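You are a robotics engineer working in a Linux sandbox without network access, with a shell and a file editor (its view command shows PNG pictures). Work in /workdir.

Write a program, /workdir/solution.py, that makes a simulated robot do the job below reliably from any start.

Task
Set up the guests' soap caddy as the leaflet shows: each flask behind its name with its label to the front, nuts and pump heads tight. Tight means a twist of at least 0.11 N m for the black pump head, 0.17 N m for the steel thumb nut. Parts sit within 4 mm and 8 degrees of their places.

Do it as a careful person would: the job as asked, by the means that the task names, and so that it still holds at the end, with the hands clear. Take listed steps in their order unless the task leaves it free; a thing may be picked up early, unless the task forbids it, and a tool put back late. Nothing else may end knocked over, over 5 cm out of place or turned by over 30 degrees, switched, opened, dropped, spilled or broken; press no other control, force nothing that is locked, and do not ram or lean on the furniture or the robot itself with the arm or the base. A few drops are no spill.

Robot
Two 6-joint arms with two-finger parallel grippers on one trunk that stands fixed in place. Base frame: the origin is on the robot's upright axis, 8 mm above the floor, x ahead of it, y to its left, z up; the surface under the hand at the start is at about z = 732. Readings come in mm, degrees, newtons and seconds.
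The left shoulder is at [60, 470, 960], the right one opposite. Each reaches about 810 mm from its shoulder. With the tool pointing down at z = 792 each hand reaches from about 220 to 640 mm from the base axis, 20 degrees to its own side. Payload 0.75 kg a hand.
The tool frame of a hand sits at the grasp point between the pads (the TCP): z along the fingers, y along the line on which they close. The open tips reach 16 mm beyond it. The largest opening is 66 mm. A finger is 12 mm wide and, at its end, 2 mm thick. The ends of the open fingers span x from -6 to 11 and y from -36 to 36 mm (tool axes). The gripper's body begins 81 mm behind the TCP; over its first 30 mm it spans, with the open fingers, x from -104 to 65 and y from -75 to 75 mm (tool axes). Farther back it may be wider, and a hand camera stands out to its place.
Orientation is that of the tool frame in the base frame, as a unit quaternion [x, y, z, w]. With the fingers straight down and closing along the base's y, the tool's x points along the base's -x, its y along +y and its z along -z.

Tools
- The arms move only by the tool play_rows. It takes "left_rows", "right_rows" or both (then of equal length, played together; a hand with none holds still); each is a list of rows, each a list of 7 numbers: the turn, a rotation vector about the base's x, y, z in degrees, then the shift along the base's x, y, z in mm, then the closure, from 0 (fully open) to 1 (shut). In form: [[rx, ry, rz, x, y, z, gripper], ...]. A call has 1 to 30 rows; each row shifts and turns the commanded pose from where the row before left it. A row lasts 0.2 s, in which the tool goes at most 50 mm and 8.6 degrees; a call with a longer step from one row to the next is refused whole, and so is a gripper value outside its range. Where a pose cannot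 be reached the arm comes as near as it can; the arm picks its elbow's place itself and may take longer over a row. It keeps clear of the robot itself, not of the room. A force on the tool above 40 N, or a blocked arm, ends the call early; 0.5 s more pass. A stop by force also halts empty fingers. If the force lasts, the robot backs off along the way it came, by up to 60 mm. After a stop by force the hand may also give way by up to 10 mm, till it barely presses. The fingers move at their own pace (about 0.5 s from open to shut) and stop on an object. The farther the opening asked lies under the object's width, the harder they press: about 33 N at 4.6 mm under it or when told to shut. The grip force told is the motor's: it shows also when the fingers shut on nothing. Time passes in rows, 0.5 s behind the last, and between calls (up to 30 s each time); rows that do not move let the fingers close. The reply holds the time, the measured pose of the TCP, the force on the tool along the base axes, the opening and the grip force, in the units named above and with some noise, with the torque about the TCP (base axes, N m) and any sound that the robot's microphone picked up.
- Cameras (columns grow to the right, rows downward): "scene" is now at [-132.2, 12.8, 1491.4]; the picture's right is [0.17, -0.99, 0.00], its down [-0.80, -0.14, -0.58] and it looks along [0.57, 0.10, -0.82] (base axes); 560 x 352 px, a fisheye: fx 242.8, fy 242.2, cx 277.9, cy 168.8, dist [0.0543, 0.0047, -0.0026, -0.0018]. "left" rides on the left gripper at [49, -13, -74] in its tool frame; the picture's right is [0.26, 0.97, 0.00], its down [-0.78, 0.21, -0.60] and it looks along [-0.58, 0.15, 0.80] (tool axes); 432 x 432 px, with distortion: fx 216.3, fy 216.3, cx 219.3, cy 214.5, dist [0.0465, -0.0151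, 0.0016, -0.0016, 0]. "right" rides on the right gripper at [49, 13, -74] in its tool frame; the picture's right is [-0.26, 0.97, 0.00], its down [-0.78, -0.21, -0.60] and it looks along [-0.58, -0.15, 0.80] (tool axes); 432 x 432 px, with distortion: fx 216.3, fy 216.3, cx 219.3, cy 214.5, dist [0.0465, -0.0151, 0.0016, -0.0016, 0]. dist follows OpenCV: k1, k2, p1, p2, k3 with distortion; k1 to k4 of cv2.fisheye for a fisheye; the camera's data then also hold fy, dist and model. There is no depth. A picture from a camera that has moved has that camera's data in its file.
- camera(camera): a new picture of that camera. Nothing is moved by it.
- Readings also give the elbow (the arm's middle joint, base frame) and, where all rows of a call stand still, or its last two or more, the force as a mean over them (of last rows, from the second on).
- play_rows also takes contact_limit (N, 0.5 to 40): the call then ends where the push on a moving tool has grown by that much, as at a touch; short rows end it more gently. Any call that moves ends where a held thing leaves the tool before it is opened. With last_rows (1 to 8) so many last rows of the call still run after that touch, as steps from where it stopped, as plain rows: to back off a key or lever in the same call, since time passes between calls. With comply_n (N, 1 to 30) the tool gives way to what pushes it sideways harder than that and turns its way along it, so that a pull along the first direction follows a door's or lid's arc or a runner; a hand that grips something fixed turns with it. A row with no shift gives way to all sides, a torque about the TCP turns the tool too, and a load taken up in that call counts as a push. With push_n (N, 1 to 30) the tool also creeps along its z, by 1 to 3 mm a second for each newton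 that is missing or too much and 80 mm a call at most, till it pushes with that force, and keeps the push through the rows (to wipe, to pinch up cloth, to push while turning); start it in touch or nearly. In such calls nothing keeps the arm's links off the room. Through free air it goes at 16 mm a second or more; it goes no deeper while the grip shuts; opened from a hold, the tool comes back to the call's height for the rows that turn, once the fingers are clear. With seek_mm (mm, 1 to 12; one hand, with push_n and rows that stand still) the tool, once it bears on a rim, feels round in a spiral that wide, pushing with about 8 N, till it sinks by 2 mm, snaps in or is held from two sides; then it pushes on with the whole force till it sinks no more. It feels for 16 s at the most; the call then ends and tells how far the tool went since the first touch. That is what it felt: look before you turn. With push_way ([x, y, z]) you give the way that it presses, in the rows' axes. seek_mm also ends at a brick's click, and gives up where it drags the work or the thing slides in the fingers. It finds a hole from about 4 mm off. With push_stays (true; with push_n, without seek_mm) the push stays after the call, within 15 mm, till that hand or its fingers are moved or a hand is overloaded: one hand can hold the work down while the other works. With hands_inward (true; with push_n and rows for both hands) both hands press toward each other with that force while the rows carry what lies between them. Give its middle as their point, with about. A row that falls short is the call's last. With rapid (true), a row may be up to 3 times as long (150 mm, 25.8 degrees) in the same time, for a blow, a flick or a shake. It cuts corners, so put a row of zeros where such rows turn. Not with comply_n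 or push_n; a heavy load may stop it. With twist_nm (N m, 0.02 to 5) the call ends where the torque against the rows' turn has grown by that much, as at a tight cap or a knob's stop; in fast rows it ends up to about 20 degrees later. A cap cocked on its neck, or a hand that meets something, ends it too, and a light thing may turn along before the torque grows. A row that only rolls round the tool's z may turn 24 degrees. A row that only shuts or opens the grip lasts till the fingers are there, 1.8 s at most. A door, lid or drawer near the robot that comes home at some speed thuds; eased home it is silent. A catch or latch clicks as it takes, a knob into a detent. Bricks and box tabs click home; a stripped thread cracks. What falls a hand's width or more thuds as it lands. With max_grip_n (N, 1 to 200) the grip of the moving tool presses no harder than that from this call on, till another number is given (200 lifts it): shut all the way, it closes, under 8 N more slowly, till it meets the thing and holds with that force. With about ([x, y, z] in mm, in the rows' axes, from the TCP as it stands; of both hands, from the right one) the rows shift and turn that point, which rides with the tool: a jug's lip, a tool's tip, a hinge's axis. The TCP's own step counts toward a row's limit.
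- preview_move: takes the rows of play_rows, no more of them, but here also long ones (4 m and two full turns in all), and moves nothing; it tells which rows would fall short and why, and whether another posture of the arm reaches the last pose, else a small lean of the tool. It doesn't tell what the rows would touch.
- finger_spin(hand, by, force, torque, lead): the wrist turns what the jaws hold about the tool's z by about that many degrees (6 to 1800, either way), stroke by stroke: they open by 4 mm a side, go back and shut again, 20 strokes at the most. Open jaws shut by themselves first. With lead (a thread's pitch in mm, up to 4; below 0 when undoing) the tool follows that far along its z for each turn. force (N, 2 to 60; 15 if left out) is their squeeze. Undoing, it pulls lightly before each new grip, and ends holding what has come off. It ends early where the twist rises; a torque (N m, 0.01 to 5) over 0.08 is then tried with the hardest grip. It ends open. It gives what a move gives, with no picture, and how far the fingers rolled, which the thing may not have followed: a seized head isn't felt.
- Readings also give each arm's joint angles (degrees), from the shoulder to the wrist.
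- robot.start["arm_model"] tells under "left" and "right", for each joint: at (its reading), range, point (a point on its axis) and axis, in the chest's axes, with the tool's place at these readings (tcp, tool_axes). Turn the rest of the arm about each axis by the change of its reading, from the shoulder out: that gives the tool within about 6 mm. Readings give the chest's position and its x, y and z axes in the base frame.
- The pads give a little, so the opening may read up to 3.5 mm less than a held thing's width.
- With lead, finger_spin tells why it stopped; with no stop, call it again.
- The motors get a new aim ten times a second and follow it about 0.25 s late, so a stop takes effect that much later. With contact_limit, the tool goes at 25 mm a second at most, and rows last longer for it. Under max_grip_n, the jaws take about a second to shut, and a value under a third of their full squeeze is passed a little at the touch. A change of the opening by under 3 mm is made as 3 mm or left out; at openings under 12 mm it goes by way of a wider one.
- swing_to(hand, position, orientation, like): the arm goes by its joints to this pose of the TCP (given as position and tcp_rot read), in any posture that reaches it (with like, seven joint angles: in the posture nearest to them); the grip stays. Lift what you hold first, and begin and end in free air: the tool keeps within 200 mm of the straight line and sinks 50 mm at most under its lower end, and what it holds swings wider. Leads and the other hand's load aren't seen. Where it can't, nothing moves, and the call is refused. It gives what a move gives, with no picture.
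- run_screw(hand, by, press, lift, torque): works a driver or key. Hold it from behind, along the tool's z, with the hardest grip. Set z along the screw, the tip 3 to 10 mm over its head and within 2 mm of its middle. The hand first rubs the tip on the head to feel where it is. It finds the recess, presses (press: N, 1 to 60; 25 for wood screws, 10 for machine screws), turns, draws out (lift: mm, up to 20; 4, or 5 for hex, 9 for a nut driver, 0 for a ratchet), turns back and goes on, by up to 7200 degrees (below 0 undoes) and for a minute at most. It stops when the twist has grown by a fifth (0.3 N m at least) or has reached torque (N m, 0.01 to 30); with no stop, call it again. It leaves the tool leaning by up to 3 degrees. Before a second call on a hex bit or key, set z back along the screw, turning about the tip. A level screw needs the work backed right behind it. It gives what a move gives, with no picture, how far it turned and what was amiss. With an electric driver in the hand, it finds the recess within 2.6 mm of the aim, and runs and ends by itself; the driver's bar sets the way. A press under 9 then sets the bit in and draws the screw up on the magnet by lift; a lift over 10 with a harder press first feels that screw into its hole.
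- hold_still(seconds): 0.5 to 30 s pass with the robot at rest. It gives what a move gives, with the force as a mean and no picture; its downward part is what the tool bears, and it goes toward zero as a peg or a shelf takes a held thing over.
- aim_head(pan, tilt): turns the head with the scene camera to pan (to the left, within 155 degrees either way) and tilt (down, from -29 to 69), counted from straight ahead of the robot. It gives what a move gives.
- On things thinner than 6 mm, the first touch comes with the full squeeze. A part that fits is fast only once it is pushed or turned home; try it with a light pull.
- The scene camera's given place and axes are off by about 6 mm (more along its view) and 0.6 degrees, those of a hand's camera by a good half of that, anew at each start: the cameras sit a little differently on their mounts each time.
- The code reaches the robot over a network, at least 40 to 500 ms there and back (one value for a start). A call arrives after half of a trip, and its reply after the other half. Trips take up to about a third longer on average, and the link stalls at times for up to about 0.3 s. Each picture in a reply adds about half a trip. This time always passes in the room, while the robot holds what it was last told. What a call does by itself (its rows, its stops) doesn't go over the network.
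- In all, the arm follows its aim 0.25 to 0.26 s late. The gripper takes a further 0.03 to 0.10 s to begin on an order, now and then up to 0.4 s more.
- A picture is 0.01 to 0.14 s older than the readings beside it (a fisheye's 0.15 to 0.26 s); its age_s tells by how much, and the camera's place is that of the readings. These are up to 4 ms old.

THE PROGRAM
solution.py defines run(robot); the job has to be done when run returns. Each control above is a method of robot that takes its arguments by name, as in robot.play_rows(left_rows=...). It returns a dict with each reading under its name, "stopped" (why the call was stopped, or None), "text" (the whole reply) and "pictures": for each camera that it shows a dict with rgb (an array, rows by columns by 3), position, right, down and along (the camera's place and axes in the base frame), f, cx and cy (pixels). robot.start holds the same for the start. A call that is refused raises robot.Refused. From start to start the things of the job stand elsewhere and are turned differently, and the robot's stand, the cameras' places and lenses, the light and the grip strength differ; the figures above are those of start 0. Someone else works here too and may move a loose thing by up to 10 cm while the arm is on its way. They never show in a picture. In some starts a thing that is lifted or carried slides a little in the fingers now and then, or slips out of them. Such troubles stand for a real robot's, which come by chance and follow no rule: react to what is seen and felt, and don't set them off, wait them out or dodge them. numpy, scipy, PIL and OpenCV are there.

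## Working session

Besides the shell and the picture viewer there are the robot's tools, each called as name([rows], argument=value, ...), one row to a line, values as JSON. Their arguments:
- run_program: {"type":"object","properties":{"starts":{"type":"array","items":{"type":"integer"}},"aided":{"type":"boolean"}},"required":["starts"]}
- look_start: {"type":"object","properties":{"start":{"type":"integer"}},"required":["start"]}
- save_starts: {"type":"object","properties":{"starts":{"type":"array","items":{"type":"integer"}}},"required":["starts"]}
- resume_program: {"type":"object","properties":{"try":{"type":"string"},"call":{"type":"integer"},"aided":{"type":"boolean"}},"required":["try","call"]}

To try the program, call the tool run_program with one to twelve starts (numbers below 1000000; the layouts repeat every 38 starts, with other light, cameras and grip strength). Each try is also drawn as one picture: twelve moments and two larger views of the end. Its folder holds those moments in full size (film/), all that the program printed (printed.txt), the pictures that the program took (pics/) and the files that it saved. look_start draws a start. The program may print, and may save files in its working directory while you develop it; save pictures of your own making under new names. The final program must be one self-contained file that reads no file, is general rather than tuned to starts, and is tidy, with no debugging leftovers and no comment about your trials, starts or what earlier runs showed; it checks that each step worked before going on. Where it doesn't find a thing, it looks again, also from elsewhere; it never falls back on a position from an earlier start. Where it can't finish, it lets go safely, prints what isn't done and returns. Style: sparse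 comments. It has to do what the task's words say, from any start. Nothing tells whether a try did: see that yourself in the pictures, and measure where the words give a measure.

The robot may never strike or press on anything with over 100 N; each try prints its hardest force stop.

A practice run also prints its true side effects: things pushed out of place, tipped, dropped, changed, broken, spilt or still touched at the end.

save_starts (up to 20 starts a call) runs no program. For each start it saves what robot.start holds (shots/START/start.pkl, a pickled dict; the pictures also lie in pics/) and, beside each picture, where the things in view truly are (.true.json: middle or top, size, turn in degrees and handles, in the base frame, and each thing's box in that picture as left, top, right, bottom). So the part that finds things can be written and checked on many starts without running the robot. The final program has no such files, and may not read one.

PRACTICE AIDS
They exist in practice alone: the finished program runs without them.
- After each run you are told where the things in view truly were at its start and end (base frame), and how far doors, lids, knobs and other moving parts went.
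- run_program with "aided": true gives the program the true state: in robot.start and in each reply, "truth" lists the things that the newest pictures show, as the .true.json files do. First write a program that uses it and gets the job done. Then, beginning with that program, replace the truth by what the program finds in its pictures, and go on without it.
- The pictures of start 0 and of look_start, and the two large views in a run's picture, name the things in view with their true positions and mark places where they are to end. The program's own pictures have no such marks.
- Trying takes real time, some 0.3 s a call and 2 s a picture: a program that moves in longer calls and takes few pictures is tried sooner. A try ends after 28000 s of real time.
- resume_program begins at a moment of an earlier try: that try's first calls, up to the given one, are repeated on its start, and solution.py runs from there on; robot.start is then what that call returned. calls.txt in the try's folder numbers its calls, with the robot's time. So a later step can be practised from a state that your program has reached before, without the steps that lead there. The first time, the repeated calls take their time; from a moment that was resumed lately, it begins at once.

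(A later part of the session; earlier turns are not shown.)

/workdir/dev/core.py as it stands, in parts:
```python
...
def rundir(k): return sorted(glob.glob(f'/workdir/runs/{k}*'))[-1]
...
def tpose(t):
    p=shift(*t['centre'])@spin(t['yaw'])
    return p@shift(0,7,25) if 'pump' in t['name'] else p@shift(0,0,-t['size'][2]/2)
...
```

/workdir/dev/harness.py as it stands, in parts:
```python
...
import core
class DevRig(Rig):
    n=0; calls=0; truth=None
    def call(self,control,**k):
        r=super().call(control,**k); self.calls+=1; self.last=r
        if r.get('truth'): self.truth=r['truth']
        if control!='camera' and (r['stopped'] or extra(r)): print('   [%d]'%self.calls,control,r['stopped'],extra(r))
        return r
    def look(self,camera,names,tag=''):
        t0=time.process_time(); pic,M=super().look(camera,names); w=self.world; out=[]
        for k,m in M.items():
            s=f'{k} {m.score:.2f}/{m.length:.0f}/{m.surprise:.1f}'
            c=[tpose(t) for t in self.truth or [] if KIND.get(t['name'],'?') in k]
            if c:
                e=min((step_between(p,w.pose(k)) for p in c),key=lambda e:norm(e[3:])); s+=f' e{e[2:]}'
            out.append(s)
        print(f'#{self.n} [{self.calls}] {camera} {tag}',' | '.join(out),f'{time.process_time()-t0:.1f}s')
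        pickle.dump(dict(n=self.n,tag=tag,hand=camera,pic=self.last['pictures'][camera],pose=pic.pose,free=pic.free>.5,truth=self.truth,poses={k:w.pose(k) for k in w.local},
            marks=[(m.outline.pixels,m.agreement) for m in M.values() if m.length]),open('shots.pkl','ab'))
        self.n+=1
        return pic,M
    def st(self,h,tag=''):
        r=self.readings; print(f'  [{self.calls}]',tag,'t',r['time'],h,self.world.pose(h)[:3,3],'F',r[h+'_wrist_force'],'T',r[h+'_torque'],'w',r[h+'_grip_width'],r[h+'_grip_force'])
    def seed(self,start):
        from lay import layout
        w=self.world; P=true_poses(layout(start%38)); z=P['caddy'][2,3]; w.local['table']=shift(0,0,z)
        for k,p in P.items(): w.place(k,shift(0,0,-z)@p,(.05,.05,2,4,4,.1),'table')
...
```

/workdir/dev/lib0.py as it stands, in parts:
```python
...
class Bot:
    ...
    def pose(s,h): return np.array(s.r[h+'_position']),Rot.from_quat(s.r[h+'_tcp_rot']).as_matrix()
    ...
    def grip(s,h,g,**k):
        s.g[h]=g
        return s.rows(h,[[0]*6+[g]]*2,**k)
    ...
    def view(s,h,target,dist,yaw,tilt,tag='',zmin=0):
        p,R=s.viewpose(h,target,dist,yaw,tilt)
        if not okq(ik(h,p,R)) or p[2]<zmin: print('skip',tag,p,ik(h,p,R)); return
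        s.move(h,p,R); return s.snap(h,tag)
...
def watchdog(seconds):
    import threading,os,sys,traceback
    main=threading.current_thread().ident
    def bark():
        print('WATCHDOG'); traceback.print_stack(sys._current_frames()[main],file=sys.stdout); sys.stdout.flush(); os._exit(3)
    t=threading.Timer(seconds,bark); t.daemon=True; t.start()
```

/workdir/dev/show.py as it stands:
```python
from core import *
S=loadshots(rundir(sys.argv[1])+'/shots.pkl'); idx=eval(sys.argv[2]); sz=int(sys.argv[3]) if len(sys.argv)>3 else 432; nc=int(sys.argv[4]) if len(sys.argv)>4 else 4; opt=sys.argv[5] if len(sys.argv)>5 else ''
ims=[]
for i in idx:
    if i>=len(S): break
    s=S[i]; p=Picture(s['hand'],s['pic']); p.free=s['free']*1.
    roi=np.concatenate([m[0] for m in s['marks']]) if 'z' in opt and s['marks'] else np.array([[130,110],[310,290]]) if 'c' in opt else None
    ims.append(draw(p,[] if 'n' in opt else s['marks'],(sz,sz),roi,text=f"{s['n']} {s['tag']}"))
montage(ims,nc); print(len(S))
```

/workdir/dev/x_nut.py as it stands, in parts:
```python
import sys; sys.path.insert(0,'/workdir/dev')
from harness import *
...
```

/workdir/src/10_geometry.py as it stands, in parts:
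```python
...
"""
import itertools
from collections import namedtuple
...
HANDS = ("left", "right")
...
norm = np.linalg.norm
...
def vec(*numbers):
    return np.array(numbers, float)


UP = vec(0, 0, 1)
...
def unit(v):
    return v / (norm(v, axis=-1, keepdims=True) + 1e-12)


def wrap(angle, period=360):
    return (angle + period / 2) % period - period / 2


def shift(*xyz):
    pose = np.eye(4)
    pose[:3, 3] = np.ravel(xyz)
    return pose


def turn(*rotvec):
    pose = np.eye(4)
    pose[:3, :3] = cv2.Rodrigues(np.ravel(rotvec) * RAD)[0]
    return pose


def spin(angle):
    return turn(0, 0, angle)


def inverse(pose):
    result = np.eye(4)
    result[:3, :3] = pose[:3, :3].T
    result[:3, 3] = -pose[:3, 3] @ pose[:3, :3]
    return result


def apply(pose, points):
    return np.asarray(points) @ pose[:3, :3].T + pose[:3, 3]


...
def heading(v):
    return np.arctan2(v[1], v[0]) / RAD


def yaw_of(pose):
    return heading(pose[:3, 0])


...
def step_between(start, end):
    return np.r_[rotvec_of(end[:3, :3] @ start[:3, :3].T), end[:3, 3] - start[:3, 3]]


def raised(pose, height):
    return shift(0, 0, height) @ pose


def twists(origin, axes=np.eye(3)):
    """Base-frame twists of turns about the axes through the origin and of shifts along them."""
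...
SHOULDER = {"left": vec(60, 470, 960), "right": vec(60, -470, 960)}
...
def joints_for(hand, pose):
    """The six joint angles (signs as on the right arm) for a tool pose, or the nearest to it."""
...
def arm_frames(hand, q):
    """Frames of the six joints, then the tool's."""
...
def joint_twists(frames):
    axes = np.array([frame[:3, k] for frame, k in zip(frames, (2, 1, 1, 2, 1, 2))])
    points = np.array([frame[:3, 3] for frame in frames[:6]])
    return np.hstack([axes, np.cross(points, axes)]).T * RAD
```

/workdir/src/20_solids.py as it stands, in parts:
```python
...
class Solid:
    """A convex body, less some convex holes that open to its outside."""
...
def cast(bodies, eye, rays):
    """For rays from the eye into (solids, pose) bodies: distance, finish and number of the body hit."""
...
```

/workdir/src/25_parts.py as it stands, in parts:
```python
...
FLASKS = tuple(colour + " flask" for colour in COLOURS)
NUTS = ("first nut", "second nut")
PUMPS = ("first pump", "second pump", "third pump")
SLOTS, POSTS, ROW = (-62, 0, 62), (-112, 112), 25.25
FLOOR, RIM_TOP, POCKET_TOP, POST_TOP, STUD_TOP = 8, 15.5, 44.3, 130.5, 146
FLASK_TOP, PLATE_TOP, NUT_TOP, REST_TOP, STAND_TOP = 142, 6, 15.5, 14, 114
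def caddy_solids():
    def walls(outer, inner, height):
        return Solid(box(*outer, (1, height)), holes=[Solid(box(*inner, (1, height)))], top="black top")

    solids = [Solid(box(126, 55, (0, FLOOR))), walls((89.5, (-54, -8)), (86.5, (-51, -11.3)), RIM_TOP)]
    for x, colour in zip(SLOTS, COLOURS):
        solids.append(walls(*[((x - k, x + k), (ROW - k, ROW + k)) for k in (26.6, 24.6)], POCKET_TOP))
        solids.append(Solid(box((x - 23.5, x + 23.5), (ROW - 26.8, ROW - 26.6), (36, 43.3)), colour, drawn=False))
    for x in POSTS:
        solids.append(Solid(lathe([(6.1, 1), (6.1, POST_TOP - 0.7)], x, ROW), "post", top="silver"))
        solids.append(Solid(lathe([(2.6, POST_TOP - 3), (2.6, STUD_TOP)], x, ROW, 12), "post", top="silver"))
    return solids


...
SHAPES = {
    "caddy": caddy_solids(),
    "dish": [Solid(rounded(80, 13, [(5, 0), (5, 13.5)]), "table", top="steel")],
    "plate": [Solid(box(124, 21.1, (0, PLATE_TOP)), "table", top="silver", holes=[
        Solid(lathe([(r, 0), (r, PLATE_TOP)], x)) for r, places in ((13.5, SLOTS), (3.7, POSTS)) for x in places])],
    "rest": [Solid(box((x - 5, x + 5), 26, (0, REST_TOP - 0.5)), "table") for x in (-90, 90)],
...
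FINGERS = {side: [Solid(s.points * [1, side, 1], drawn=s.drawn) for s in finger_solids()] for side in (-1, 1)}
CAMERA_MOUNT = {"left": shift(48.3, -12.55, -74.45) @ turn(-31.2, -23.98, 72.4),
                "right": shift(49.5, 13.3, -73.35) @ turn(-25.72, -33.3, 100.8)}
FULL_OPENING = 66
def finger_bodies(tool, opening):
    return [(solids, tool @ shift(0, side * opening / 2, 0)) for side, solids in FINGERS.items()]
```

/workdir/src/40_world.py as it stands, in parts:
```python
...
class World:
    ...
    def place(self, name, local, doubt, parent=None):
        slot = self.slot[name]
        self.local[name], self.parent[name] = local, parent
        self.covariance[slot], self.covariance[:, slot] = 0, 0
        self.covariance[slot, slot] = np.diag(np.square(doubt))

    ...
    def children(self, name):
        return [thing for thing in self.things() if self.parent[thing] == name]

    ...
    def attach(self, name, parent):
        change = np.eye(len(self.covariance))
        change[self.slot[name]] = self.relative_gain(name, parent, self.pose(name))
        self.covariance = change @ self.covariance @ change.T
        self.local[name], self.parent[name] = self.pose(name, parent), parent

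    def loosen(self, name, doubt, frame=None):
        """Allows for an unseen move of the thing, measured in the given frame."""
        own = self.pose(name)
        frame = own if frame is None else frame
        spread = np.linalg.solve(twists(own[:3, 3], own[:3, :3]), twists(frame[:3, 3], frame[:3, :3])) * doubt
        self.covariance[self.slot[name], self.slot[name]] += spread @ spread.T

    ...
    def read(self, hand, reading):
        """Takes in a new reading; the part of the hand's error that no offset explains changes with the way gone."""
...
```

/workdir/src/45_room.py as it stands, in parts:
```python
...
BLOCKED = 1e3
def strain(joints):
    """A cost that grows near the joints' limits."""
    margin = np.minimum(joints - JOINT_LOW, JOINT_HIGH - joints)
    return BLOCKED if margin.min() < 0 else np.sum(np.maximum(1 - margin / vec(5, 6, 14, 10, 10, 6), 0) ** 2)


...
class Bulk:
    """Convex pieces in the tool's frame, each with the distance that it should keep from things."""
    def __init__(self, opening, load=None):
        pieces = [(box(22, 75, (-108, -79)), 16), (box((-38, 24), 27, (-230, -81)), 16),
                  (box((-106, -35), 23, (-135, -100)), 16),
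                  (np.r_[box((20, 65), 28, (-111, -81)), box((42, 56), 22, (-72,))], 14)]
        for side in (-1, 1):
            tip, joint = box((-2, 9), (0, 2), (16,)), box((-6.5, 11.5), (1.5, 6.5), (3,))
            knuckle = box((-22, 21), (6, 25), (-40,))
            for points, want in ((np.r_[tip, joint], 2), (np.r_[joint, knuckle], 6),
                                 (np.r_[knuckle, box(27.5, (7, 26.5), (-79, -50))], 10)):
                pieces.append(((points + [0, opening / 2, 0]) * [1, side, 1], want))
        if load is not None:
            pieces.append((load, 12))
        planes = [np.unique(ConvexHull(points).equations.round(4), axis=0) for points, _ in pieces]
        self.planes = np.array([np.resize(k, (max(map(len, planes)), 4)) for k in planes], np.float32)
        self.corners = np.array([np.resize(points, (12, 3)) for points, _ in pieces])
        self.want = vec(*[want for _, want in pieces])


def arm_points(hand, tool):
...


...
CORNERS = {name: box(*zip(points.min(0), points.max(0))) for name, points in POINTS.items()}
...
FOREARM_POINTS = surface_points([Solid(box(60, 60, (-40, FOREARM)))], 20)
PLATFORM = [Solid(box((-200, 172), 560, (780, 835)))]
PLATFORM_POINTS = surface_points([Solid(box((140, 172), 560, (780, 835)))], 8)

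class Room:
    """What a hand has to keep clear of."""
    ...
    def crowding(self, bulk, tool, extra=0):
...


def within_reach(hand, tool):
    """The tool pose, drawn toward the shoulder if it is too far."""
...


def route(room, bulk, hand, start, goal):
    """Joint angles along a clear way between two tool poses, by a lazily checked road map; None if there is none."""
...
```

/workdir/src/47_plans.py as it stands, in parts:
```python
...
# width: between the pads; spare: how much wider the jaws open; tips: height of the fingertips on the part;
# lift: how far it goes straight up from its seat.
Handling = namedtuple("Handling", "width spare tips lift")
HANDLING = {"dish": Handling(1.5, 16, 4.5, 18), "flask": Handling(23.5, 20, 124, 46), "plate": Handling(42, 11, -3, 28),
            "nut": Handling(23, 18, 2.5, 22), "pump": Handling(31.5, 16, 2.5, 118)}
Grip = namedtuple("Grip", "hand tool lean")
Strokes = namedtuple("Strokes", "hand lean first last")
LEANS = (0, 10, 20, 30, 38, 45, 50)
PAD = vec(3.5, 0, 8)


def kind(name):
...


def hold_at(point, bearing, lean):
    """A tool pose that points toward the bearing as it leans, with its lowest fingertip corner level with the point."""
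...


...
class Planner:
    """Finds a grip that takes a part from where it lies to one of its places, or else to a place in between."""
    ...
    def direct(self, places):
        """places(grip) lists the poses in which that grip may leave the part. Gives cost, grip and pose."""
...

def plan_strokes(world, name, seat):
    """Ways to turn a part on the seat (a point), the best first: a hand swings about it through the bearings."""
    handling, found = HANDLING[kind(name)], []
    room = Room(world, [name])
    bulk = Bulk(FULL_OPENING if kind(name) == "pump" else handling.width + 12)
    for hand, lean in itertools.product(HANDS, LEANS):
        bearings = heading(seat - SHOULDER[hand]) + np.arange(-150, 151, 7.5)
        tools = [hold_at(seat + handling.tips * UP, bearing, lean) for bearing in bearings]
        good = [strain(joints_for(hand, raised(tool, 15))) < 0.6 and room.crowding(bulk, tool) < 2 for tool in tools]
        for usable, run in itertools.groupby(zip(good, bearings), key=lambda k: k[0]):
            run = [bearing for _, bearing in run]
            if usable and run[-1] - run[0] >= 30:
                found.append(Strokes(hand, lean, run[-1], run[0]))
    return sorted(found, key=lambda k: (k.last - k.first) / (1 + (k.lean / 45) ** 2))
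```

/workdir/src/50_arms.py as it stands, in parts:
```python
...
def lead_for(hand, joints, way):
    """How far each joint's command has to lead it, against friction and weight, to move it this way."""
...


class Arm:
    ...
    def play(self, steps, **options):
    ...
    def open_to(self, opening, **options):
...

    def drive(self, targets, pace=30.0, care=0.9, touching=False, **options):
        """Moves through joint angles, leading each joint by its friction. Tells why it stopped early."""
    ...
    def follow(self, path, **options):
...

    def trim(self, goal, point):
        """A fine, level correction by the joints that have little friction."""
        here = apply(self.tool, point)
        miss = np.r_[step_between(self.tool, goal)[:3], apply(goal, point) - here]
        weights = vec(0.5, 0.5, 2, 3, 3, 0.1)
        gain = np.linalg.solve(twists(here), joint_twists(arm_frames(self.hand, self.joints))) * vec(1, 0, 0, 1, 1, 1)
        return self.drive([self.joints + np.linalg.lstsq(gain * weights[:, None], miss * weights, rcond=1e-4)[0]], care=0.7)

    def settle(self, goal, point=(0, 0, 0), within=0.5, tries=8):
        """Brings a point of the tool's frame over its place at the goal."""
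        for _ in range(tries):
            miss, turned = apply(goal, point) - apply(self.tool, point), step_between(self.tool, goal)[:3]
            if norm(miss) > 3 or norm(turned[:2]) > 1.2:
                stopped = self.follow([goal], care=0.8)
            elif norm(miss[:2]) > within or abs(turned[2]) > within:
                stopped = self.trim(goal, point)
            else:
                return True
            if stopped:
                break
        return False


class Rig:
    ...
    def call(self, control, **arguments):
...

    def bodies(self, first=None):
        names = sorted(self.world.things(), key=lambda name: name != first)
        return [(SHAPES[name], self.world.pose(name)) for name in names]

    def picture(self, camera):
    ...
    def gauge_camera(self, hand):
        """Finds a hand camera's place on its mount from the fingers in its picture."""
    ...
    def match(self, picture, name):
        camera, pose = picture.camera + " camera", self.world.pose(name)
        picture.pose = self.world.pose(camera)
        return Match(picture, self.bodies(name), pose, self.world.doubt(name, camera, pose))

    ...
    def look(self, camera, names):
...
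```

```bash
cd /workdir && python - <<'E'
p='src/47_plans.py'; s=open(p).read()
s=s.replace('''# lift: how far it goes straight up from its seat.
Handling = namedtuple("Handling", "width spare tips lift")
HANDLING = {"dish": Handling(1.5, 16, 4.5, 18), "flask": Handling(23.5, 20, 124, 46), "plate": Handling(42, 11, -3, 28),
            "nut": Handling(23, 18, 2.5, 22), "pump": Handling(31.5, 16, 2.5, 118)}''','''# entry: how high it stays if it catches on its seat's edge; lift: how far it comes straight down to its seat.
Handling = namedtuple("Handling", "width spare tips entry lift")
HANDLING = {"dish": Handling(1.5, 16, 6, 7.5, 22), "flask": Handling(23.5, 20, 124, 36.5, 52),
            "plate": Handling(42, 11, -3, 19.5, 34), "nut": Handling(23, 18, 2.5, 3, 22),
            "pump": Handling(31.5, 16, 2.5, 4, 118), "pump's top": Handling(21, 14, 37.5, 0, 20)}''')
s=s.replace('''    handling, found = HANDLING[kind(name)], []
    room = Room(world, [name])
    bulk = Bulk(FULL_OPENING if kind(name) == "pump" else handling.width + 12)
''','''    handling, found = HANDLING["pump's top" if name in PUMPS else "nut"], []
    room, bulk = Room(world, [name]), Bulk(handling.width + 14)
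''')
open(p,'w').write(s)
p='src/50_arms.py'; s=open(p).read()
s=s.replace('''    def trim(self, goal, point):
        """A fine, level correction by the joints that have little friction."""
        here = apply(self.tool, point)
        miss = np.r_[step_between(self.tool, goal)[:3], apply(goal, point) - here]
        weights = vec(0.5, 0.5, 2, 3, 3, 0.1)
        gain = np.linalg.solve(twists(here), joint_twists(arm_frames(self.hand, self.joints))) * vec(1, 0, 0, 1, 1, 1)
        return self.drive([self.joints + np.linalg.lstsq(gain * weights[:, None], miss * weights, rcond=1e-4)[0]], care=0.7)
''','''    def trim(self, point, steps, **options):
        """Fine, level moves of a point in the tool's frame, by the joints that have little friction."""
        weights, joints = vec(0.5, 0.5, 2, 3, 3, 0.1), self.joints
        gain = np.linalg.solve(twists(apply(self.tool, point)), joint_twists(arm_frames(self.hand, joints)))
        solver = np.linalg.pinv(gain * vec(1, 0, 0, 1, 1, 1) * weights[:, None], 1e-4) * weights
        return self.drive([joints + solver @ step for step in steps], **options)

    def wiggle(self, point, radius, yaw):
        angles = np.arange(1, 25) * 30 * RAD
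        sizes = np.minimum(np.minimum(angles, angles[-1] - angles) / 3, 1)
        steps = [k * vec(0, 0, yaw * np.sin(1.5 * a), radius * np.cos(a), radius * np.sin(a), 0) for k, a in zip(sizes, angles)]
        return self.trim(point, steps, touching=True)

    def relax(self):
        """Stops pressing."""
        joints = self.joints
        lead = np.clip(self.lead, lead_for(self.hand, joints, -1), lead_for(self.hand, joints, 1))
        lead = (lead + lead_for(self.hand, joints, 0)) / 2
        step, self.lead = step_between(*[arm_frames(self.hand, joints + k)[-1] for k in (self.lead, lead)]), lead
        self.play([step / 3] * 3)
''')
s=s.replace("stopped = self.trim(goal, point)","stopped = self.trim(point, [np.r_[turned, miss]], care=0.7)")
s=s.replace('''        return [(SHAPES[name], self.world.pose(name)) for name in names]
''','''        bodies = [(SHAPES[name], self.world.pose(name)) for name in names] + [(PLATFORM, np.eye(4))]
        for hand, arm in self.arms.items():
            if hand != camera:
                frames = arm_frames(hand, joints_for(hand, arm.tool))
                bodies += finger_bodies(arm.tool, arm.opening) + [(HAND, arm.tool), (LINK, frames[1]), (LINK, frames[2])]
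        return bodies
''').replace("def bodies(self, first=None):","def bodies(self, camera, first=None):").replace("self.bodies(name), pose","self.bodies(picture.camera, name), pose")
open(p,'w').write(s)
p='src/45_room.py'; s=open(p).read()
s=s.replace('''        pieces = [(box(22, 75, (-108, -79)), 16), (box((-38, 24), 27, (-230, -81)), 16),
                  (box((-106, -35), 23, (-135, -100)), 16),
                  (np.r_[box((20, 65), 28, (-111, -81)), box((42, 56), 22, (-72,))], 14)]
''','''        pieces = [(solid.points, 15) for solid in HAND]
''').replace('''PLATFORM = [Solid(box((-200, 172), 560, (780, 835)))]
''','')
open(p,'w').write(s)
p='src/25_parts.py'; s=open(p).read()
s=s.replace('''CAMERA_MOUNT =''','''HAND = [Solid(box(22, 75, (-108, -79))), Solid(box((-38, 24), 27, (-230, -81))), Solid(box((-106, -35), 23, (-135, -100))),
        Solid(np.r_[box((20, 65), 28, (-111, -81)), box((42, 56), 22, (-72,))])]
LINK = [Solid(box(35, 35, (-30, 330)))]
PLATFORM = [Solid(box((-200, 172), 560, (780, 835)))]
CAMERA_MOUNT =''')
open(p,'w').write(s)
E
cat > src/70_skills.py <<'E'
# ---------------------------------------------------------------- handling the parts

class Setback(Exception):
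    """A step did not work and has to be tried anew."""


def park_pose(hand):
    return shift(270, 440 * SIDE[hand], 1090) @ DOWNWARD


def other(hand):
    return HANDS[hand == "left"]


class Worker(Rig):
    def load(self, hand):
        return next(iter(self.world.children(hand)), None)

    def travel(self, hand, goal):
        world, arm, load = self.world, self.arms[hand], self.load(hand)
        if norm(step_between(arm.tool, goal)) < 25:
            return
        room = Room(world, [load], [arm_points(other(hand), world.pose(other(hand)))])
        bulk = Bulk(arm.opening, apply(world.local[load], CORNERS[load]) if load else None)
        way = route(room, bulk, hand, arm.tool, goal)
        if way is None:
            raise Setback(f"no clear way for the {hand} hand")
        stopped = arm.follow([arm_frames(hand, joints)[-1] for joints in way], pace=25 if load else 35)
        if stopped:
            raise Setback(stopped)

    def park(self, *hands):
        for hand in hands:
            self.travel(hand, park_pose(hand))

    def watch(self, hand, name, points):
        """Brings a free hand's camera to where it sees most of the points. Tells whether it could."""
        world, middle, views = self.world, np.mean(points, axis=0), []
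        room = Room(world, more=[arm_points(other(hand), raised(world.pose(other(hand)), k)) for k in (0, -50)])
        bulk, bodies = Bulk(FULL_OPENING), self.bodies(hand, name)[1:]
        for turned, lean, distance in itertools.product(range(-60, 61, 20), (0, 20, 35, 50, 62), (130, 170, 220, 280)):
            bearing = heading(middle - SHOULDER[hand]) + turned
            tool = shift(middle) @ spin(bearing) @ turn(0, -lean, 0) @ DOWNWARD @ shift(0.2 * distance - 32, 0, -distance)
            cost = strain(joints_for(hand, tool))
            if cost < BLOCKED:
                eye = apply(tool, CAMERA_MOUNT[hand][:3, 3])
                hidden = cast(bodies, eye, unit(points - eye))[0] < norm(points - eye, axis=1) - 10
                views.append((cost + room.crowding(bulk, tool, 25) + 4 * hidden.mean() + distance / 120
                              + abs(lean - 45) / 50 + abs(turned) / 200, tool))
        cost, tool = min(views, key=lambda k: k[0], default=(BLOCKED, None))
        if cost < 10:
            self.arms[hand].open_to(FULL_OPENING)
            self.travel(hand, tool)
        return cost < 10

    def see(self, camera, name, *others):
        """Takes a picture and fits the thing. Tells whether it is where it was thought; None if it is out of view."""
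        _, matches = self.look(camera, [k for k in dict.fromkeys(("caddy", "stand", *others, name)) if k in self.world.local])
        return matches[name].score > 0.35 if matches[name].length > 20 else None

    def pick(self, name, grip):
        world, arm, handling = self.world, self.arms[grip.hand], HANDLING[kind(name)]

        def goal(height):
            return raised(world.pose(name) @ grip.tool, height)

        arm.open_to(handling.width + handling.spare)
        self.travel(grip.hand, within_reach(grip.hand, goal(70 if name in PUMPS else 50)))
        for height in (50 if name in PUMPS else 25, 0):
            world.loosen(name, (0, 0, 0.5, 1, 1, 0))
            if not self.see(grip.hand, name):
                raise Setback(f"the {name} is not where it was")
            arm.settle(goal(height), PAD, within=1.5 if height else 0.8)
        if self.see(grip.hand, name) is False:
            raise Setback(f"the {name} is not between the fingers")
        arm.settle(goal(0), PAD, within=0.8)
        lift = handling.lift if name in PUMPS or world.parent[name] != "table" else 30
        arm.open_to(0)
        if abs(arm.opening - handling.width) > 5:
            raise Setback(f"the grip missed the {name}")
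        miss = apply(inverse(arm.tool) @ goal(0), PAD) - PAD
        world.place(name, shift(miss * vec(1, 0, 1)) @ inverse(grip.tool), np.zeros(6), grip.hand)
        world.loosen(name, (1, 2, 1, 1, 0.3, 1.5), arm.tool @ shift(PAD))
        arm.follow([raised(arm.tool, lift * k / 4) for k in range(1, 5)], pace=12)
        if not self.see(grip.hand, name):
            raise Setback(f"the {name} did not come along")

    def put(self, name, hand, holder, local):
        world, arm, handling = self.world, self.arms[hand], HANDLING[kind(name)]
        entry = 0 if holder in ("table", "rest") else handling.entry

        def goal(height):
            return raised(world.pose(holder) @ local @ inverse(world.local[name]), height)

        def above():
            return world.pose(name, holder)[2, 3] - local[2, 3]

        self.travel(hand, goal(handling.lift + 8 if entry else 30))
        rim = apply(world.pose(holder) @ local, CORNERS[name] * vec(1, 1, 0) + UP * (entry + 4))
        cameras = [hand] + [other(hand)] * bool(entry and self.watch(other(hand), name, rim))
        world.loosen(name, (0.5, 2, 0.5, 1.5, 0.1, 1.5), arm.tool @ shift(PAD))
        around = [k for k in world.children("caddy") if k != "dish"] if entry else []
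        for height in ([handling.lift - 8] * (name in PUMPS) + [entry + 12, entry + 6, entry + 6] if entry else [10]):
            seen = [self.see(camera, name, *around) for camera in cameras]
            if not any(seen):
                raise Setback(f"the {name} is not in the hand as it was")
            arm.settle(goal(height), world.local[name][:3, 3], within=0.45 if height == entry + 6 else 1.2)
        for radius in (0, 1.5, 3):
            if radius:
                arm.wiggle(world.local[name][:3, 3], radius, radius * 40 / CORNERS[name][-1, 0] * (kind(name) not in ("nut", "pump")))
            arm.follow([raised(arm.tool, max(entry - 10, -4) - above())], pace=3, touching=True)
            self.trace("lowered", name, holder, local)
            if above() < max(entry - 5, 2):
                break
        else:
            raise Setback(f"the {name} does not go into its place")
        if above() > 2:
            arm.follow([goal(-4)], pace=6, touching=True)
            self.trace("down", name, holder, local)

    def let_go(self, name, hand, holder):
        world, arm, handling = self.world, self.arms[hand], HANDLING[kind(name)]
        arm.relax()
        world.attach(name, holder)
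        world.loosen(name, (1, 1, 1.5, 1.5, 1.5, 1.5))
        world.loosen("caddy", (0, 0, 0.3, 0.7, 0.7, 0))
        arm.open_to(handling.width + handling.spare)
        arm.follow([within_reach(hand, raised(arm.tool, k)) for k in (25, 60)], pace=15)
E
cat >> dev/harness.py <<'E'
    def trace(self,tag,name,holder,local):
        w=self.world; h=w.parent[name]; r=self.readings
        print(f'  [{self.calls}] {tag} {name}',step_between(local,w.pose(name,holder)),*([r[h+'_wrist_force'],r[h+'_grip_width']] if h in HANDS else []))
    def checkpoint(self):
        self.call('hold_still',seconds=.5)
        pickle.dump((self.world.__dict__,{h:(a.lead,a.closure) for h,a in self.arms.items()},{k:v for k,v in self.__dict__.items() if k not in('robot','world','arms','readings','last')}),open(f'state_{self.calls}.pkl','wb')); print('CHECKPOINT',self.calls,self.readings['time'])
    def restore(self,run,call):
        W,A,D=pickle.load(open(rundir(run)+f'/state_{call}.pkl','rb')); self.world.__dict__.update(W); self.__dict__.update(D); self.n=0
        for h,(l,c) in A.items(): self.arms[h].lead,self.arms[h].closure=l,c
    def rel(self):
        self.call('camera',camera='scene'); T=self.truth; C=[tpose(t) for t in T if 'caddy' in t['name'] and 'bottle' in t['name']]
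        for t in T if C else []:
            p=apply(inverse(C[0]),t['centre'])
            if abs(p[0])<130 and abs(p[1])<60 and 'bottle' not in t['name']: print('    TRUE',t['name'],p,round(wrap(t['yaw']-yaw_of(C[0]))),t['tilt'])
E
sed -i 's/class DevRig(Rig)/class DevRig(Worker)/' dev/harness.py
python - <<'E'
p='/workdir/dev/harness.py'; s=open(p).read()
s=s.replace("""            s=f'{k} {m.score:.2f}/{m.length:.0f}/{m.surprise:.1f}'""","""            if not m.length and k!=names[-1]: continue
            s=f'{k[:6]} {m.score:.2f}/{m.length:.0f}/{m.surprise:.1f}'""")
s=s.replace("            if c:\n","            if c and k in('caddy',names[-1]):\n").replace(""",f'{time.process_time()-t0:.1f}s')""",")")
open(p,'w').write(s)
E
cat > solution.py <<'E'
import sys; sys.path.insert(0,'/workdir/dev')
from harness import *
def run(robot):
    watchdog(900)
    rig=DevRig(robot); w=rig.world; rig.seed(34)
    for h in HANDS: rig.arms[h].follow([park_pose(h)]); rig.gauge_camera(h)
    rig.call('aim_head',pan=0,tilt=50); rig.look('scene',['caddy',*FLASKS])
    for h in HANDS:
        for p,y in(((380,300,1060),0),((360,130,1040),-50)):
            rig.travel(h,shift(p[0],p[1]*SIDE[h],p[2])@spin(y*SIDE[h])@DOWNWARD); rig.look(h,['caddy','stand','plate','dish',*FLASKS])
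        rig.park(h)
    rig.checkpoint()
    for name,locs in [('dish',[shift(0,-31.1,8)@spin(y) for y in(0,180)])]+[(f,[shift(x,ROW,8)]) for f,x in zip(FLASKS,SLOTS)][::-1]+[('plate',[shift(0,ROW,POST_TOP)@spin(y) for y in(0,180)])]:
        C=w.pose('caddy'); c,g,place=Planner(w,name).direct(lambda g:[C@l for l in locs]); print('==',name,c,g.hand,g.lean)
        rig.pick(name,g); print('held',step_between(inverse(g.tool),w.local[name]),rig.arms[g.hand].opening)
        rig.put(name,g.hand,'caddy',inverse(C)@place); rig.let_go(name,g.hand,'caddy')
        for h in HANDS: rig.see(h,name)
        rig.trace('left',name,'caddy',inverse(C)@place)
        rig.park(other(g.hand),g.hand); rig.rel(); rig.checkpoint()
E
```

```text
(no output)
```

run_program(starts=[34], aided=true)

```text
start 34: the program ran to its end; ended at 427 s after 258 calls; force stops 0; side effects: none; picture: runs/021_start34/film.png
truly, at the start (base frame, mm): black bottle caddy middle [417.0, 27.0, 810.0], turned -89.0 degrees; steel drip dish middle [554.0, 308.0, 744.0], turned 65.0 degrees; teal shampoo flask middle [431.0, 326.0, 808.0], turned -109.0 degrees; pink conditioner flask middle [525.0, 449.0, 808.0], turned -116.0 degrees; orange shower gel flask middle [331.0, 259.0, 808.0], turned 41.0 degrees; silver lock plate middle [239.0, 15.0, 754.0], turned -93.0 degrees; steel thumb nut middle [443.0, -138.0, 745.0], turned -40.0 degrees; steel thumb nut middle [347.0, -292.0, 745.0], turned -5.0 degrees; black pump head middle [426.0, -210.0, 826.0], turned -86.0 degrees; black pump head middle [430.0, -271.0, 826.0], turned -86.0 degrees; black pump head middle [434.0, -333.0, 826.0], turned -86.0 degrees; grey drying stand middle [437.0, -271.0, 794.0], turned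 -86.0 degrees; grey plate rest middle [239.0, 15.0, 744.0], turned -93.0 degrees
truly, at the end (base frame, mm): black bottle caddy middle [417.0, 27.0, 810.0], turned -89.0 degrees; steel drip dish middle [386.0, 28.0, 754.0], turned -89.0 degrees; teal shampoo flask middle [441.0, 90.0, 818.0], turned -90.0 degrees; pink conditioner flask middle [443.0, 28.0, 818.0], turned -88.0 degrees; orange shower gel flask middle [444.0, -34.0, 818.0], turned -89.0 degrees; silver lock plate middle [442.0, 27.0, 871.0], turned 91.0 degrees; steel thumb nut middle [443.0, -138.0, 745.0], turned -40.0 degrees; steel thumb nut middle [347.0, -292.0, 745.0], turned -5.0 degrees; black pump head middle [426.0, -210.0, 826.0], turned -86.0 degrees; black pump head middle [430.0, -271.0, 826.0], turned -86.0 degrees; black pump head middle [434.0, -333.0, 826.0], turned -86.0 degrees; grey drying stand middle [437.0, -271.0, 794.0], turned -86.0 degrees
stand 0.70/147/0.6 | teal f 0.75/272/1.4 e[ 0.3  1.1  1.8 -3.5]
#52 [209] right  caddy 0.44/1325/1.1 e[-0.   1.6  1.5 -0. ] | teal f 0.57/378/2.7 e[ 1.   1.2  1.7 -2.2]
  [209] left teal flask [-0.1  0.5  0.  -0.8 -0.6 -0.2]
    TRUE steel drip dish [ -1.5 -31.   17. ] 0 0
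    TRUE teal shampoo flask [-62.6  25.1  81. ] -1 0
    TRUE pink conditioner flask [-1.5 26.  81. ] 0 0
    TRUE orange shower gel flask [61.5 25.9 81. ] 0 0
CHECKPOINT 213 352.7
== plate 1.3488150645785142 left 0
#53 [216] left  caddy 0.41/120/1.2 e[ 0.   1.6  1.5 -0.2] | stand 0.78/104/0.7 | plate 0.81/882/1.7 e[-0.5  0.4  0.2 -0.1]
#54 [218] left  stand 0.76/66/1.4 | plate 0.80/950/0.6 e[-0.6  0.4  0.  -0.3]
#55 [221] left  stand 0.85/32/1.1 | plate 0.80/1011/2.2 e[-0.6  0.2  0.  -0.3]
#56 [227] left  caddy 0.57/45/0.1 e[ 0.   1.6  1.5 -0.4] | stand 0.76/36/1.0 | plate 0.80/938/0.7 e[-0.6 -0.2  0.7 -0.1]
held [ 0.6 -0.5  0.1  0.  -0.1 -1.2] 41.4
#57 [232] left  caddy 0.62/345/2.2 e[ 0.   1.6  1.4 -0.4] | teal f 0.73/18/1.0 | pink f 0.45/117/1.1 | orange 0.74/87/3.5 | plate 0.76/1071/0.8 e[-0.3  1.3  0.1 -0.7]
#58 [233] right  caddy 0.68/73/0.6 e[ 0.   1.6  1.5 -0.2] | teal f 0.70/26/0.8 | plate 0.52/636/2.5 e[-0.3  1.3  0.1 -1. ]
#59 [235] left  caddy 0.54/215/1.4 e[ 0.   1.6  1.4 -0.1] | teal f 0.59/56/1.4 | pink f 0.36/150/1.6 | orange 0.71/70/2.3 | plate 0.76/1065/1.3 e[-0.7  1.8  0.2 -1.6]
#60 [236] right  caddy 0.51/190/0.9 e[0.1 1.6 1.4 0. ] | orange 0.58/12/1.0 | plate 0.58/621/2.2 e[-0.6  1.9  0.1 -1.6]
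#61 [245] left  caddy 0.52/195/1.3 e[ 0.1  1.6  1.4 -0. ] | teal f 0.62/72/2.9 | pink f 0.40/186/1.1 | orange 0.46/100/1.3 | plate 0.76/1070/1.0 e[-0.1  1.6 -0.2 -1.5]
#62 [246] right  caddy 0.68/140/0.4 e[0.1 1.5 1.4 0. ] | pink f 0.77/22/0.0 | orange 0.37/44/1.0 | plate 0.67/578/4.7 e[-0.   1.6 -0.3 -1.9]
  [248] lowered plate [-0.1  0.2 -0.   1.   1.   6.9] [0.1, -1.7, 3.0] 41.4
  [249] down plate [ 0.8 -1.  -0.   1.8  0.8  6.9] [5.3, -7.8, 6.2] 41.4
#63 [253] left  caddy 0.64/335/1.5 e[0.2 1.1 1.4 0. ] | plate 0.76/779/3.5 e[-0.   1.4 -0.2  1.4]
#64 [254] right  caddy 0.49/195/0.7 e[0.2 0.9 1.7 0.1] | plate 0.71/363/2.4 e[-0.   1.1  0.4  0.8]
  [254] left plate [ 0.4 -0.6 -0.2  1.6 -0.2  1.2]
    TRUE steel drip dish [ -1.5 -31.   17. ] 0 0
    TRUE teal shampoo flask [-62.6  25.1  81. ] -1 0
    TRUE pink conditioner flask [-0.5 26.  81. ] 1 0
    TRUE orange shower gel flask [61.5 25.9 81. ] 0 0
    TRUE silver lock plate [  0.4  25.  134. ] -180 0
CHECKPOINT 258 426.8
```

```bash
cd /workdir; grep -v TRUE runs/021_start34/printed.txt | sed -E 's/ e\[[^]]*\]//g; s/\| stand [^|]*//' | head -48 | cut -c1-150; cd dev; timeout 100 python show.py 021 "[7,13,14,16,19,25,26,61,62,64]" 360 5
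```

```text
#0 [6] scene  caddy 0.64/515/0.7 | teal f 0.65/126/1.0 | pink f 0.63/116/0.8 | orange 0.67/112/1.6
#1 [8] left  caddy 0.58/654/1.4 | dish 0.83/198/1.8 | teal f 0.64/243/2.4 | pink f 0.77/99/1.9 | orange 0.66/165/3.3
#2 [10] left  caddy 0.58/1495/1.5 | plate 0.79/564/0.8 | dish 0.82/142/0.9 | teal f 0.58/141/2.0 | orange 0.76/117/2.0
#3 [13] right  caddy 0.50/364/1.3 | orange 0.00/0/0.0
#4 [15] right  caddy 0.48/1045/2.3 | plate 0.80/562/3.9 | dish 0.74/123/2.8 | orange 0.00/0/0.0
CHECKPOINT 17 31.4
== dish 0.0 left 0
#5 [20] left  dish 0.84/362/0.8
#6 [22] left  dish 0.83/374/0.7
#7 [24] left  dish 0.81/394/1.5
#8 [27] left  dish 0.84/206/3.1
held [-0.2 -0.4 -0.5 -1.2 -0.8  1.3] 2.0
#9 [32] left  caddy 0.60/875/2.4 | dish 0.82/298/3.7
#10 [33] right  caddy 0.49/1198/1.7 | dish 0.59/374/2.5
#11 [37] left  caddy 0.63/740/0.9 | dish 0.81/298/2.3
#12 [38] right  caddy 0.46/1137/1.6 | dish 0.55/370/1.8
#13 [40] left  caddy 0.62/675/0.8 | dish 0.81/300/1.6
#14 [41] right  caddy 0.45/1083/1.2 | dish 0.58/364/2.5
  [43] lowered dish [ 0.2 -0.1 -0.2 -0.6 -0.1  0.8] [1.5, -1.2, 8.7] 2.0
#15 [47] left  caddy 0.57/1295/0.9 | dish 0.83/278/1.6
#16 [48] right  caddy 0.54/1272/1.0 | dish 0.76/270/5.0
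  [48] left dish [2.5 0.1 0.2 0.  0.3 0.2]
CHECKPOINT 52 93.3
== orange flask 0.4938253036919773 left 20
#17 [55] left  orange 0.80/442/2.2
#18 [58] left  orange 0.80/552/1.2
#19 [64] left  orange 0.79/663/1.4
#20 [68] left  orange 0.78/559/0.8
held [ 0.5  0.2 -0.   0.1 -1.  -0.9] 22.3
#21 [73] left  caddy 0.49/465/1.2 | orange 0.77/561/0.3
#22 [74] right  caddy 0.43/1425/1.3 | orange 0.59/525/3.7
#23 [83] left  caddy 0.55/410/0.7 | orange 0.34/562/1.8
#24 [84] right  caddy 0.39/1400/0.9 | orange 0.47/518/3.7
#25 [93] left  caddy 0.49/450/1.4 | orange 0.35/562/1.9
#26 [94] right  caddy 0.41/1395/0.8 | orange 0.49/519/2.6
  [103] lowered orange flask [-0.3  0.4 -0.2 -1.6 -1.7 27.5] [10.5, -15.3, 0.2] 22.3
  [104] down orange flask [ 0.4 -0.5  0.2  1.   2.   4.9] [2.8, -5.1, 8.3] 22.3
#27 [108] left  caddy 0.47/470/1.1 | orange 0.81/351/4.8
#28 [109] right  caddy 0.41/1395/2.4 | orange 0.63/447/4.5
  [109] left orange flask [-0.4  0.2  0.7 -0.7 -0.3  0.2]
CHECKPOINT 113 188.9
== pink flask 0.0625 left 10
#29 [116] left  caddy 0.78/50/1.3 | pink f 0.78/441/1.7
#30 [118] left  caddy 0.73/44/0.4 | pink f 0.78/512/1.3
#31 [121] left  caddy 0.70/64/0.8 | pink f 0.76/609/1.8
#32 [124] left  pink f 0.78/508/0.9
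held [-0.5  0.6  0.   0.9  1.3 -0.5] 22.3
#33 [129] left  caddy 0.43/960/0.8 | orange 0.70/146/1.6 | pink f 0.81/510/2.2
65
```

View /workdir/pics/m.png

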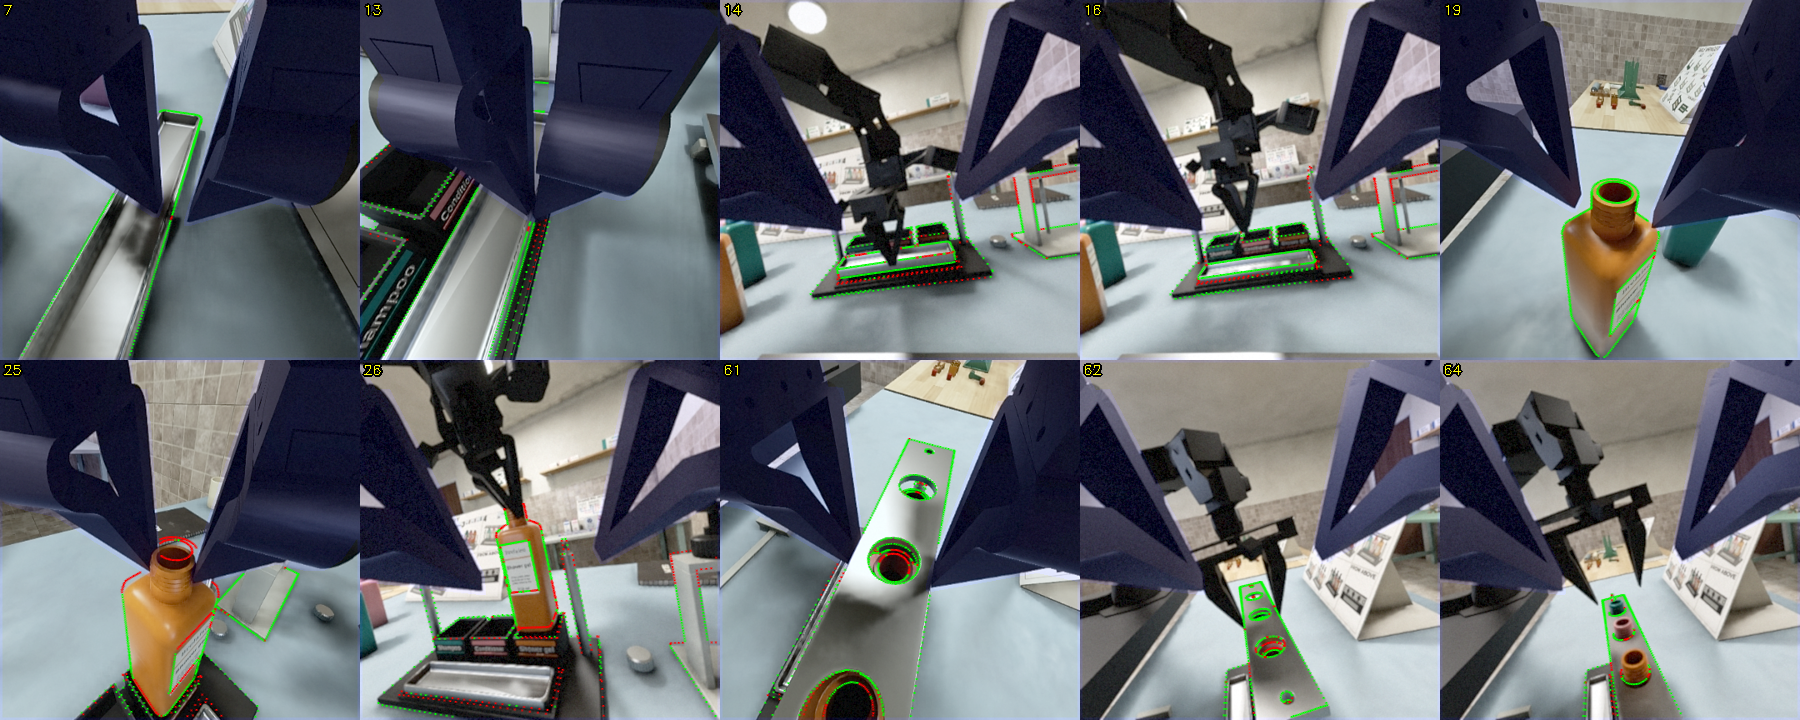

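```bash
cd /workdir && python - <<'E'
p='src/25_parts.py'; s=open(p).read()
s=s.replace("FLOOR, RIM_TOP, POCKET_TOP, POST_TOP, STUD_TOP = 8, 15.5, 44.3, 130.5, 146","BASE, FLOOR, RIM_TOP, POCKET_TOP, POST_TOP, STUD_TOP = 8, 10, 15.5, 44.3, 131, 146").replace("box(126, 55, (0, FLOOR))","box(126, 55, (0, BASE))")
open(p,'w').write(s)
p='src/47_plans.py'; s=open(p).read()
s=s[:s.index('def plan_strokes')]+'''def nozzle_gap(pump, tool, opening):
    nozzle = apply(inverse(tool) @ pump, NOZZLE)
    fingers = bulk_for(opening).planes[len(HAND):]
    return (fingers[..., :3] @ nozzle.T + fingers[..., 3:]).max(1).min() - 3


def plan_strokes(world, name, pose, hands=HANDS, held=False):
    """Ways to turn a part clockwise, the best first: a hand swings about it from one bearing to another."""
    room, found = Room(world, [name]), []
    for piece in [kind(name)] + ["pump's top"] * (name in PUMPS and not held):
        handling = HANDLING[piece]
        bulk = bulk_for(handling.width + 11)
        for hand, lean in itertools.product(hands, LEANS):
            first, middle = None, heading(pose[:3, 3] - SHOULDER[hand])
            for bearing in middle - np.arange(-150, 151, 7.5):
                tool = hold_at(pose[:3, 3] + handling.tips * UP, bearing, lean)
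                if strain(joints_for(hand, raised(tool, 15))) > 0.6 or room.crowding(bulk, tool) > 2:
                    first = None
                elif first is not None:
                    found.append(Stroke(hand, handling, lean, first, bearing))
                elif held or name in NUTS or min(nozzle_gap(pose, tool, handling.width),
                                                 *[nozzle_gap(pose, raised(tool, k), handling.width + 11) for k in (0, 15, 30)]) > 1.5:
                    first = bearing
    return sorted(found, key=lambda k: (k.last - k.first) / (1 + (k.lean / 50) ** 2))
'''
s=s.replace('Strokes = namedtuple("Strokes", "hand lean first last")','Stroke = namedtuple("Stroke", "hand handling lean first last")')
s=s.replace('PAD = vec(3.5, 0, 8)','PAD = vec(3.5, 0, 8)\nNOZZLE = np.linspace((0, -12, 43), (0, -28, 40), 6)\nbulk_for = functools.cache(Bulk)')
open(p,'w').write(s)
E
sed -i 's/^import itertools/import functools\nimport itertools/' src/10_geometry.py
cat >> src/70_skills.py <<'E'

    def turn_held(self, name, hand, angle, **options):
        """Turns the gripped part clockwise about its axis. Gives how far the hand went and why it stopped."""
        world, arm = self.world, self.arms[hand]
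        start, axis = arm.tool, world.pose(name)[:3, 3]
        path = [shift(axis - UP * (1 + PITCH[kind(name)] * k / 360)) @ spin(-k) @ shift(-axis) @ start
                for k in np.linspace(0, angle, int(angle / 7.6) + 2)[1:]]
        stopped = arm.follow(path, touching=True, **options)
        return wrap(yaw_of(start @ inverse(arm.tool)) - angle / 2) + angle / 2, stopped

    def regrip(self, name, stroke, look):
        world, arm, handling = self.world, self.arms[stroke.hand], stroke.handling

        def goal(height=0, bearing=stroke.first):
            return hold_at(apply(world.pose(name), UP * (handling.tips + 5)) + UP * (height - 5), bearing, stroke.lean)

        bearing, over = heading(arm.tool[:3, 1]) - 90, CORNERS[name][-1, 2] + 6 - handling.tips
        if name in NUTS and norm(step_between(arm.tool, goal(0, bearing))) < 10:
            middle = (stroke.first + stroke.last) / 2
            bearing = middle + wrap(bearing - middle)
            arm.follow([goal(0, k) for k in np.linspace(bearing, stroke.first, int(abs(stroke.first - bearing) / 7.6) + 2)[1:]])
        else:
            if norm(arm.tool[:3, 3] - goal()[:3, 3]) < 55:
                arm.follow([within_reach(arm.hand, raised(arm.tool, goal(over)[2, 3] - arm.tool[2, 3]))], pace=15)
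            self.travel(arm.hand, within_reach(arm.hand, goal(over)))
            self.see(arm.hand, name, "plate")
            arm.settle(goal(over), PAD, within=1.2)
            arm.follow([goal(over / 2), goal()], pace=10)
        if look:
            self.see(arm.hand, name, "plate")
        arm.settle(goal(), PAD, within=1, tries=4)
        arm.open_to(0)
E
cat >> src/25_parts.py <<'E'


PITCH = {"nut": 1, "pump": 3}
E
cat > solution.py <<'E'
import sys; sys.path.insert(0,'/workdir/dev')
from harness import *
def run(robot):
    watchdog(900)
    rig=DevRig(robot); w=rig.world; rig.restore('021',258); h='right'; a=rig.arms[h]
    def tr(name):
        rig.call('camera',camera='scene'); p=w.pose(name)[:2,3]; return [(t['centre'],t['yaw'],t['tilt']) for t in rig.truth if norm(p-t['centre'][:2])<15 and 'plate' not in t['name'] or 'bottle' in t['name']]
    for name,loc in((PUMPS[0],shift(0,ROW,144)),):
        C=w.pose('caddy'); S=plan_strokes(w,name,C@loc,[h],True)[0]; print(S)
        T=hold_at((C@loc)[:3,3]+UP*S.handling.tips,S.first,S.lean)
        c,g,place=Planner(w,name).direct(lambda g:[T@inverse(g.tool)]*(g.hand==h and g.lean==S.lean)); print('==',name,c,g.hand,g.lean)
        rig.pick(name,g); print('held',step_between(inverse(g.tool),w.local[name]),a.opening)
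        rig.put(name,h,'caddy',inverse(C)@place); print(tr(name)); rig.checkpoint()
        for i in range(16):
            t,s=rig.turn_held(name,h,S.first-S.last,twist_nm=.08); rig.st(h,'turn'); print(round(t),tr(name))
            if s: break
            a.relax(); w.attach(name,'caddy'); w.loosen(name,(1,1,3,.7,.7,1)); a.open_to(S.handling.width+11)
            S=plan_strokes(w,name,w.pose(name),[h])[0]; print(S[1].width,S.lean,S.first-S.last)
            rig.regrip(name,S,False); w.attach(name,h); rig.see('left',name)
        rig.checkpoint()
        for i in range(10):
            t,s=rig.turn_held(name,h,5); rig.st(h,'more'); print(round(t),tr(name))
        rig.let_go(name,h,'caddy')
E
```

```text
(no output)
```

resume_program(try="021_start34", call=258, aided=true)

```text
start 34: the program crashed; ended at 427 s after 0 calls; force stops 0; side effects: none; picture: runs/022_start34/film.png
truly, at the start (base frame, mm): black bottle caddy middle [417.0, 27.0, 810.0], turned -89.0 degrees; steel drip dish middle [554.0, 308.0, 744.0], turned 65.0 degrees; teal shampoo flask middle [431.0, 326.0, 808.0], turned -109.0 degrees; pink conditioner flask middle [525.0, 449.0, 808.0], turned -116.0 degrees; orange shower gel flask middle [331.0, 259.0, 808.0], turned 41.0 degrees; silver lock plate middle [239.0, 15.0, 754.0], turned -93.0 degrees; steel thumb nut middle [443.0, -138.0, 745.0], turned -40.0 degrees; steel thumb nut middle [347.0, -292.0, 745.0], turned -5.0 degrees; black pump head middle [426.0, -210.0, 826.0], turned -86.0 degrees; black pump head middle [430.0, -271.0, 826.0], turned -86.0 degrees; black pump head middle [434.0, -333.0, 826.0], turned -86.0 degrees; grey drying stand middle [437.0, -271.0, 794.0], turned -86.0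 degrees; grey plate rest middle [239.0, 15.0, 744.0], turned -93.0 degrees
truly, at the end (base frame, mm): black bottle caddy middle [417.0, 27.0, 810.0], turned -89.0 degrees; steel drip dish middle [386.0, 28.0, 754.0], turned -89.0 degrees; teal shampoo flask middle [441.0, 90.0, 818.0], turned -90.0 degrees; pink conditioner flask middle [443.0, 28.0, 818.0], turned -88.0 degrees; orange shower gel flask middle [444.0, -34.0, 818.0], turned -89.0 degrees; silver lock plate middle [442.0, 27.0, 871.0], turned 91.0 degrees; steel thumb nut middle [443.0, -138.0, 745.0], turned -40.0 degrees; steel thumb nut middle [347.0, -292.0, 745.0], turned -5.0 degrees; black pump head middle [426.0, -210.0, 826.0], turned -86.0 degrees; black pump head middle [430.0, -271.0, 826.0], turned -86.0 degrees; black pump head middle [434.0, -333.0, 826.0], turned -86.0 degrees; grey drying stand middle [437.0, -271.0, 794.0], turned -86.0 degrees
Stroke(hand='right', handling=Handling(width=31.5, spare=16, tips=2.5, entry=4, lift=118), lean=30, first=np.float64(104.97130677147317), last=np.float64(-0.02869322852684064))
Traceback (most recent call last):
  File "solution.py", line 11, in run
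    c,g,place=Planner(w,name).direct(lambda g:[T@inverse(g.tool)]*(g.hand==h and g.lean==S.lean)); print('==',name,c,g.hand,g.lean)
                                                                                                                     ^^^^^^
AttributeError: 'NoneType' object has no attribute 'hand'
```

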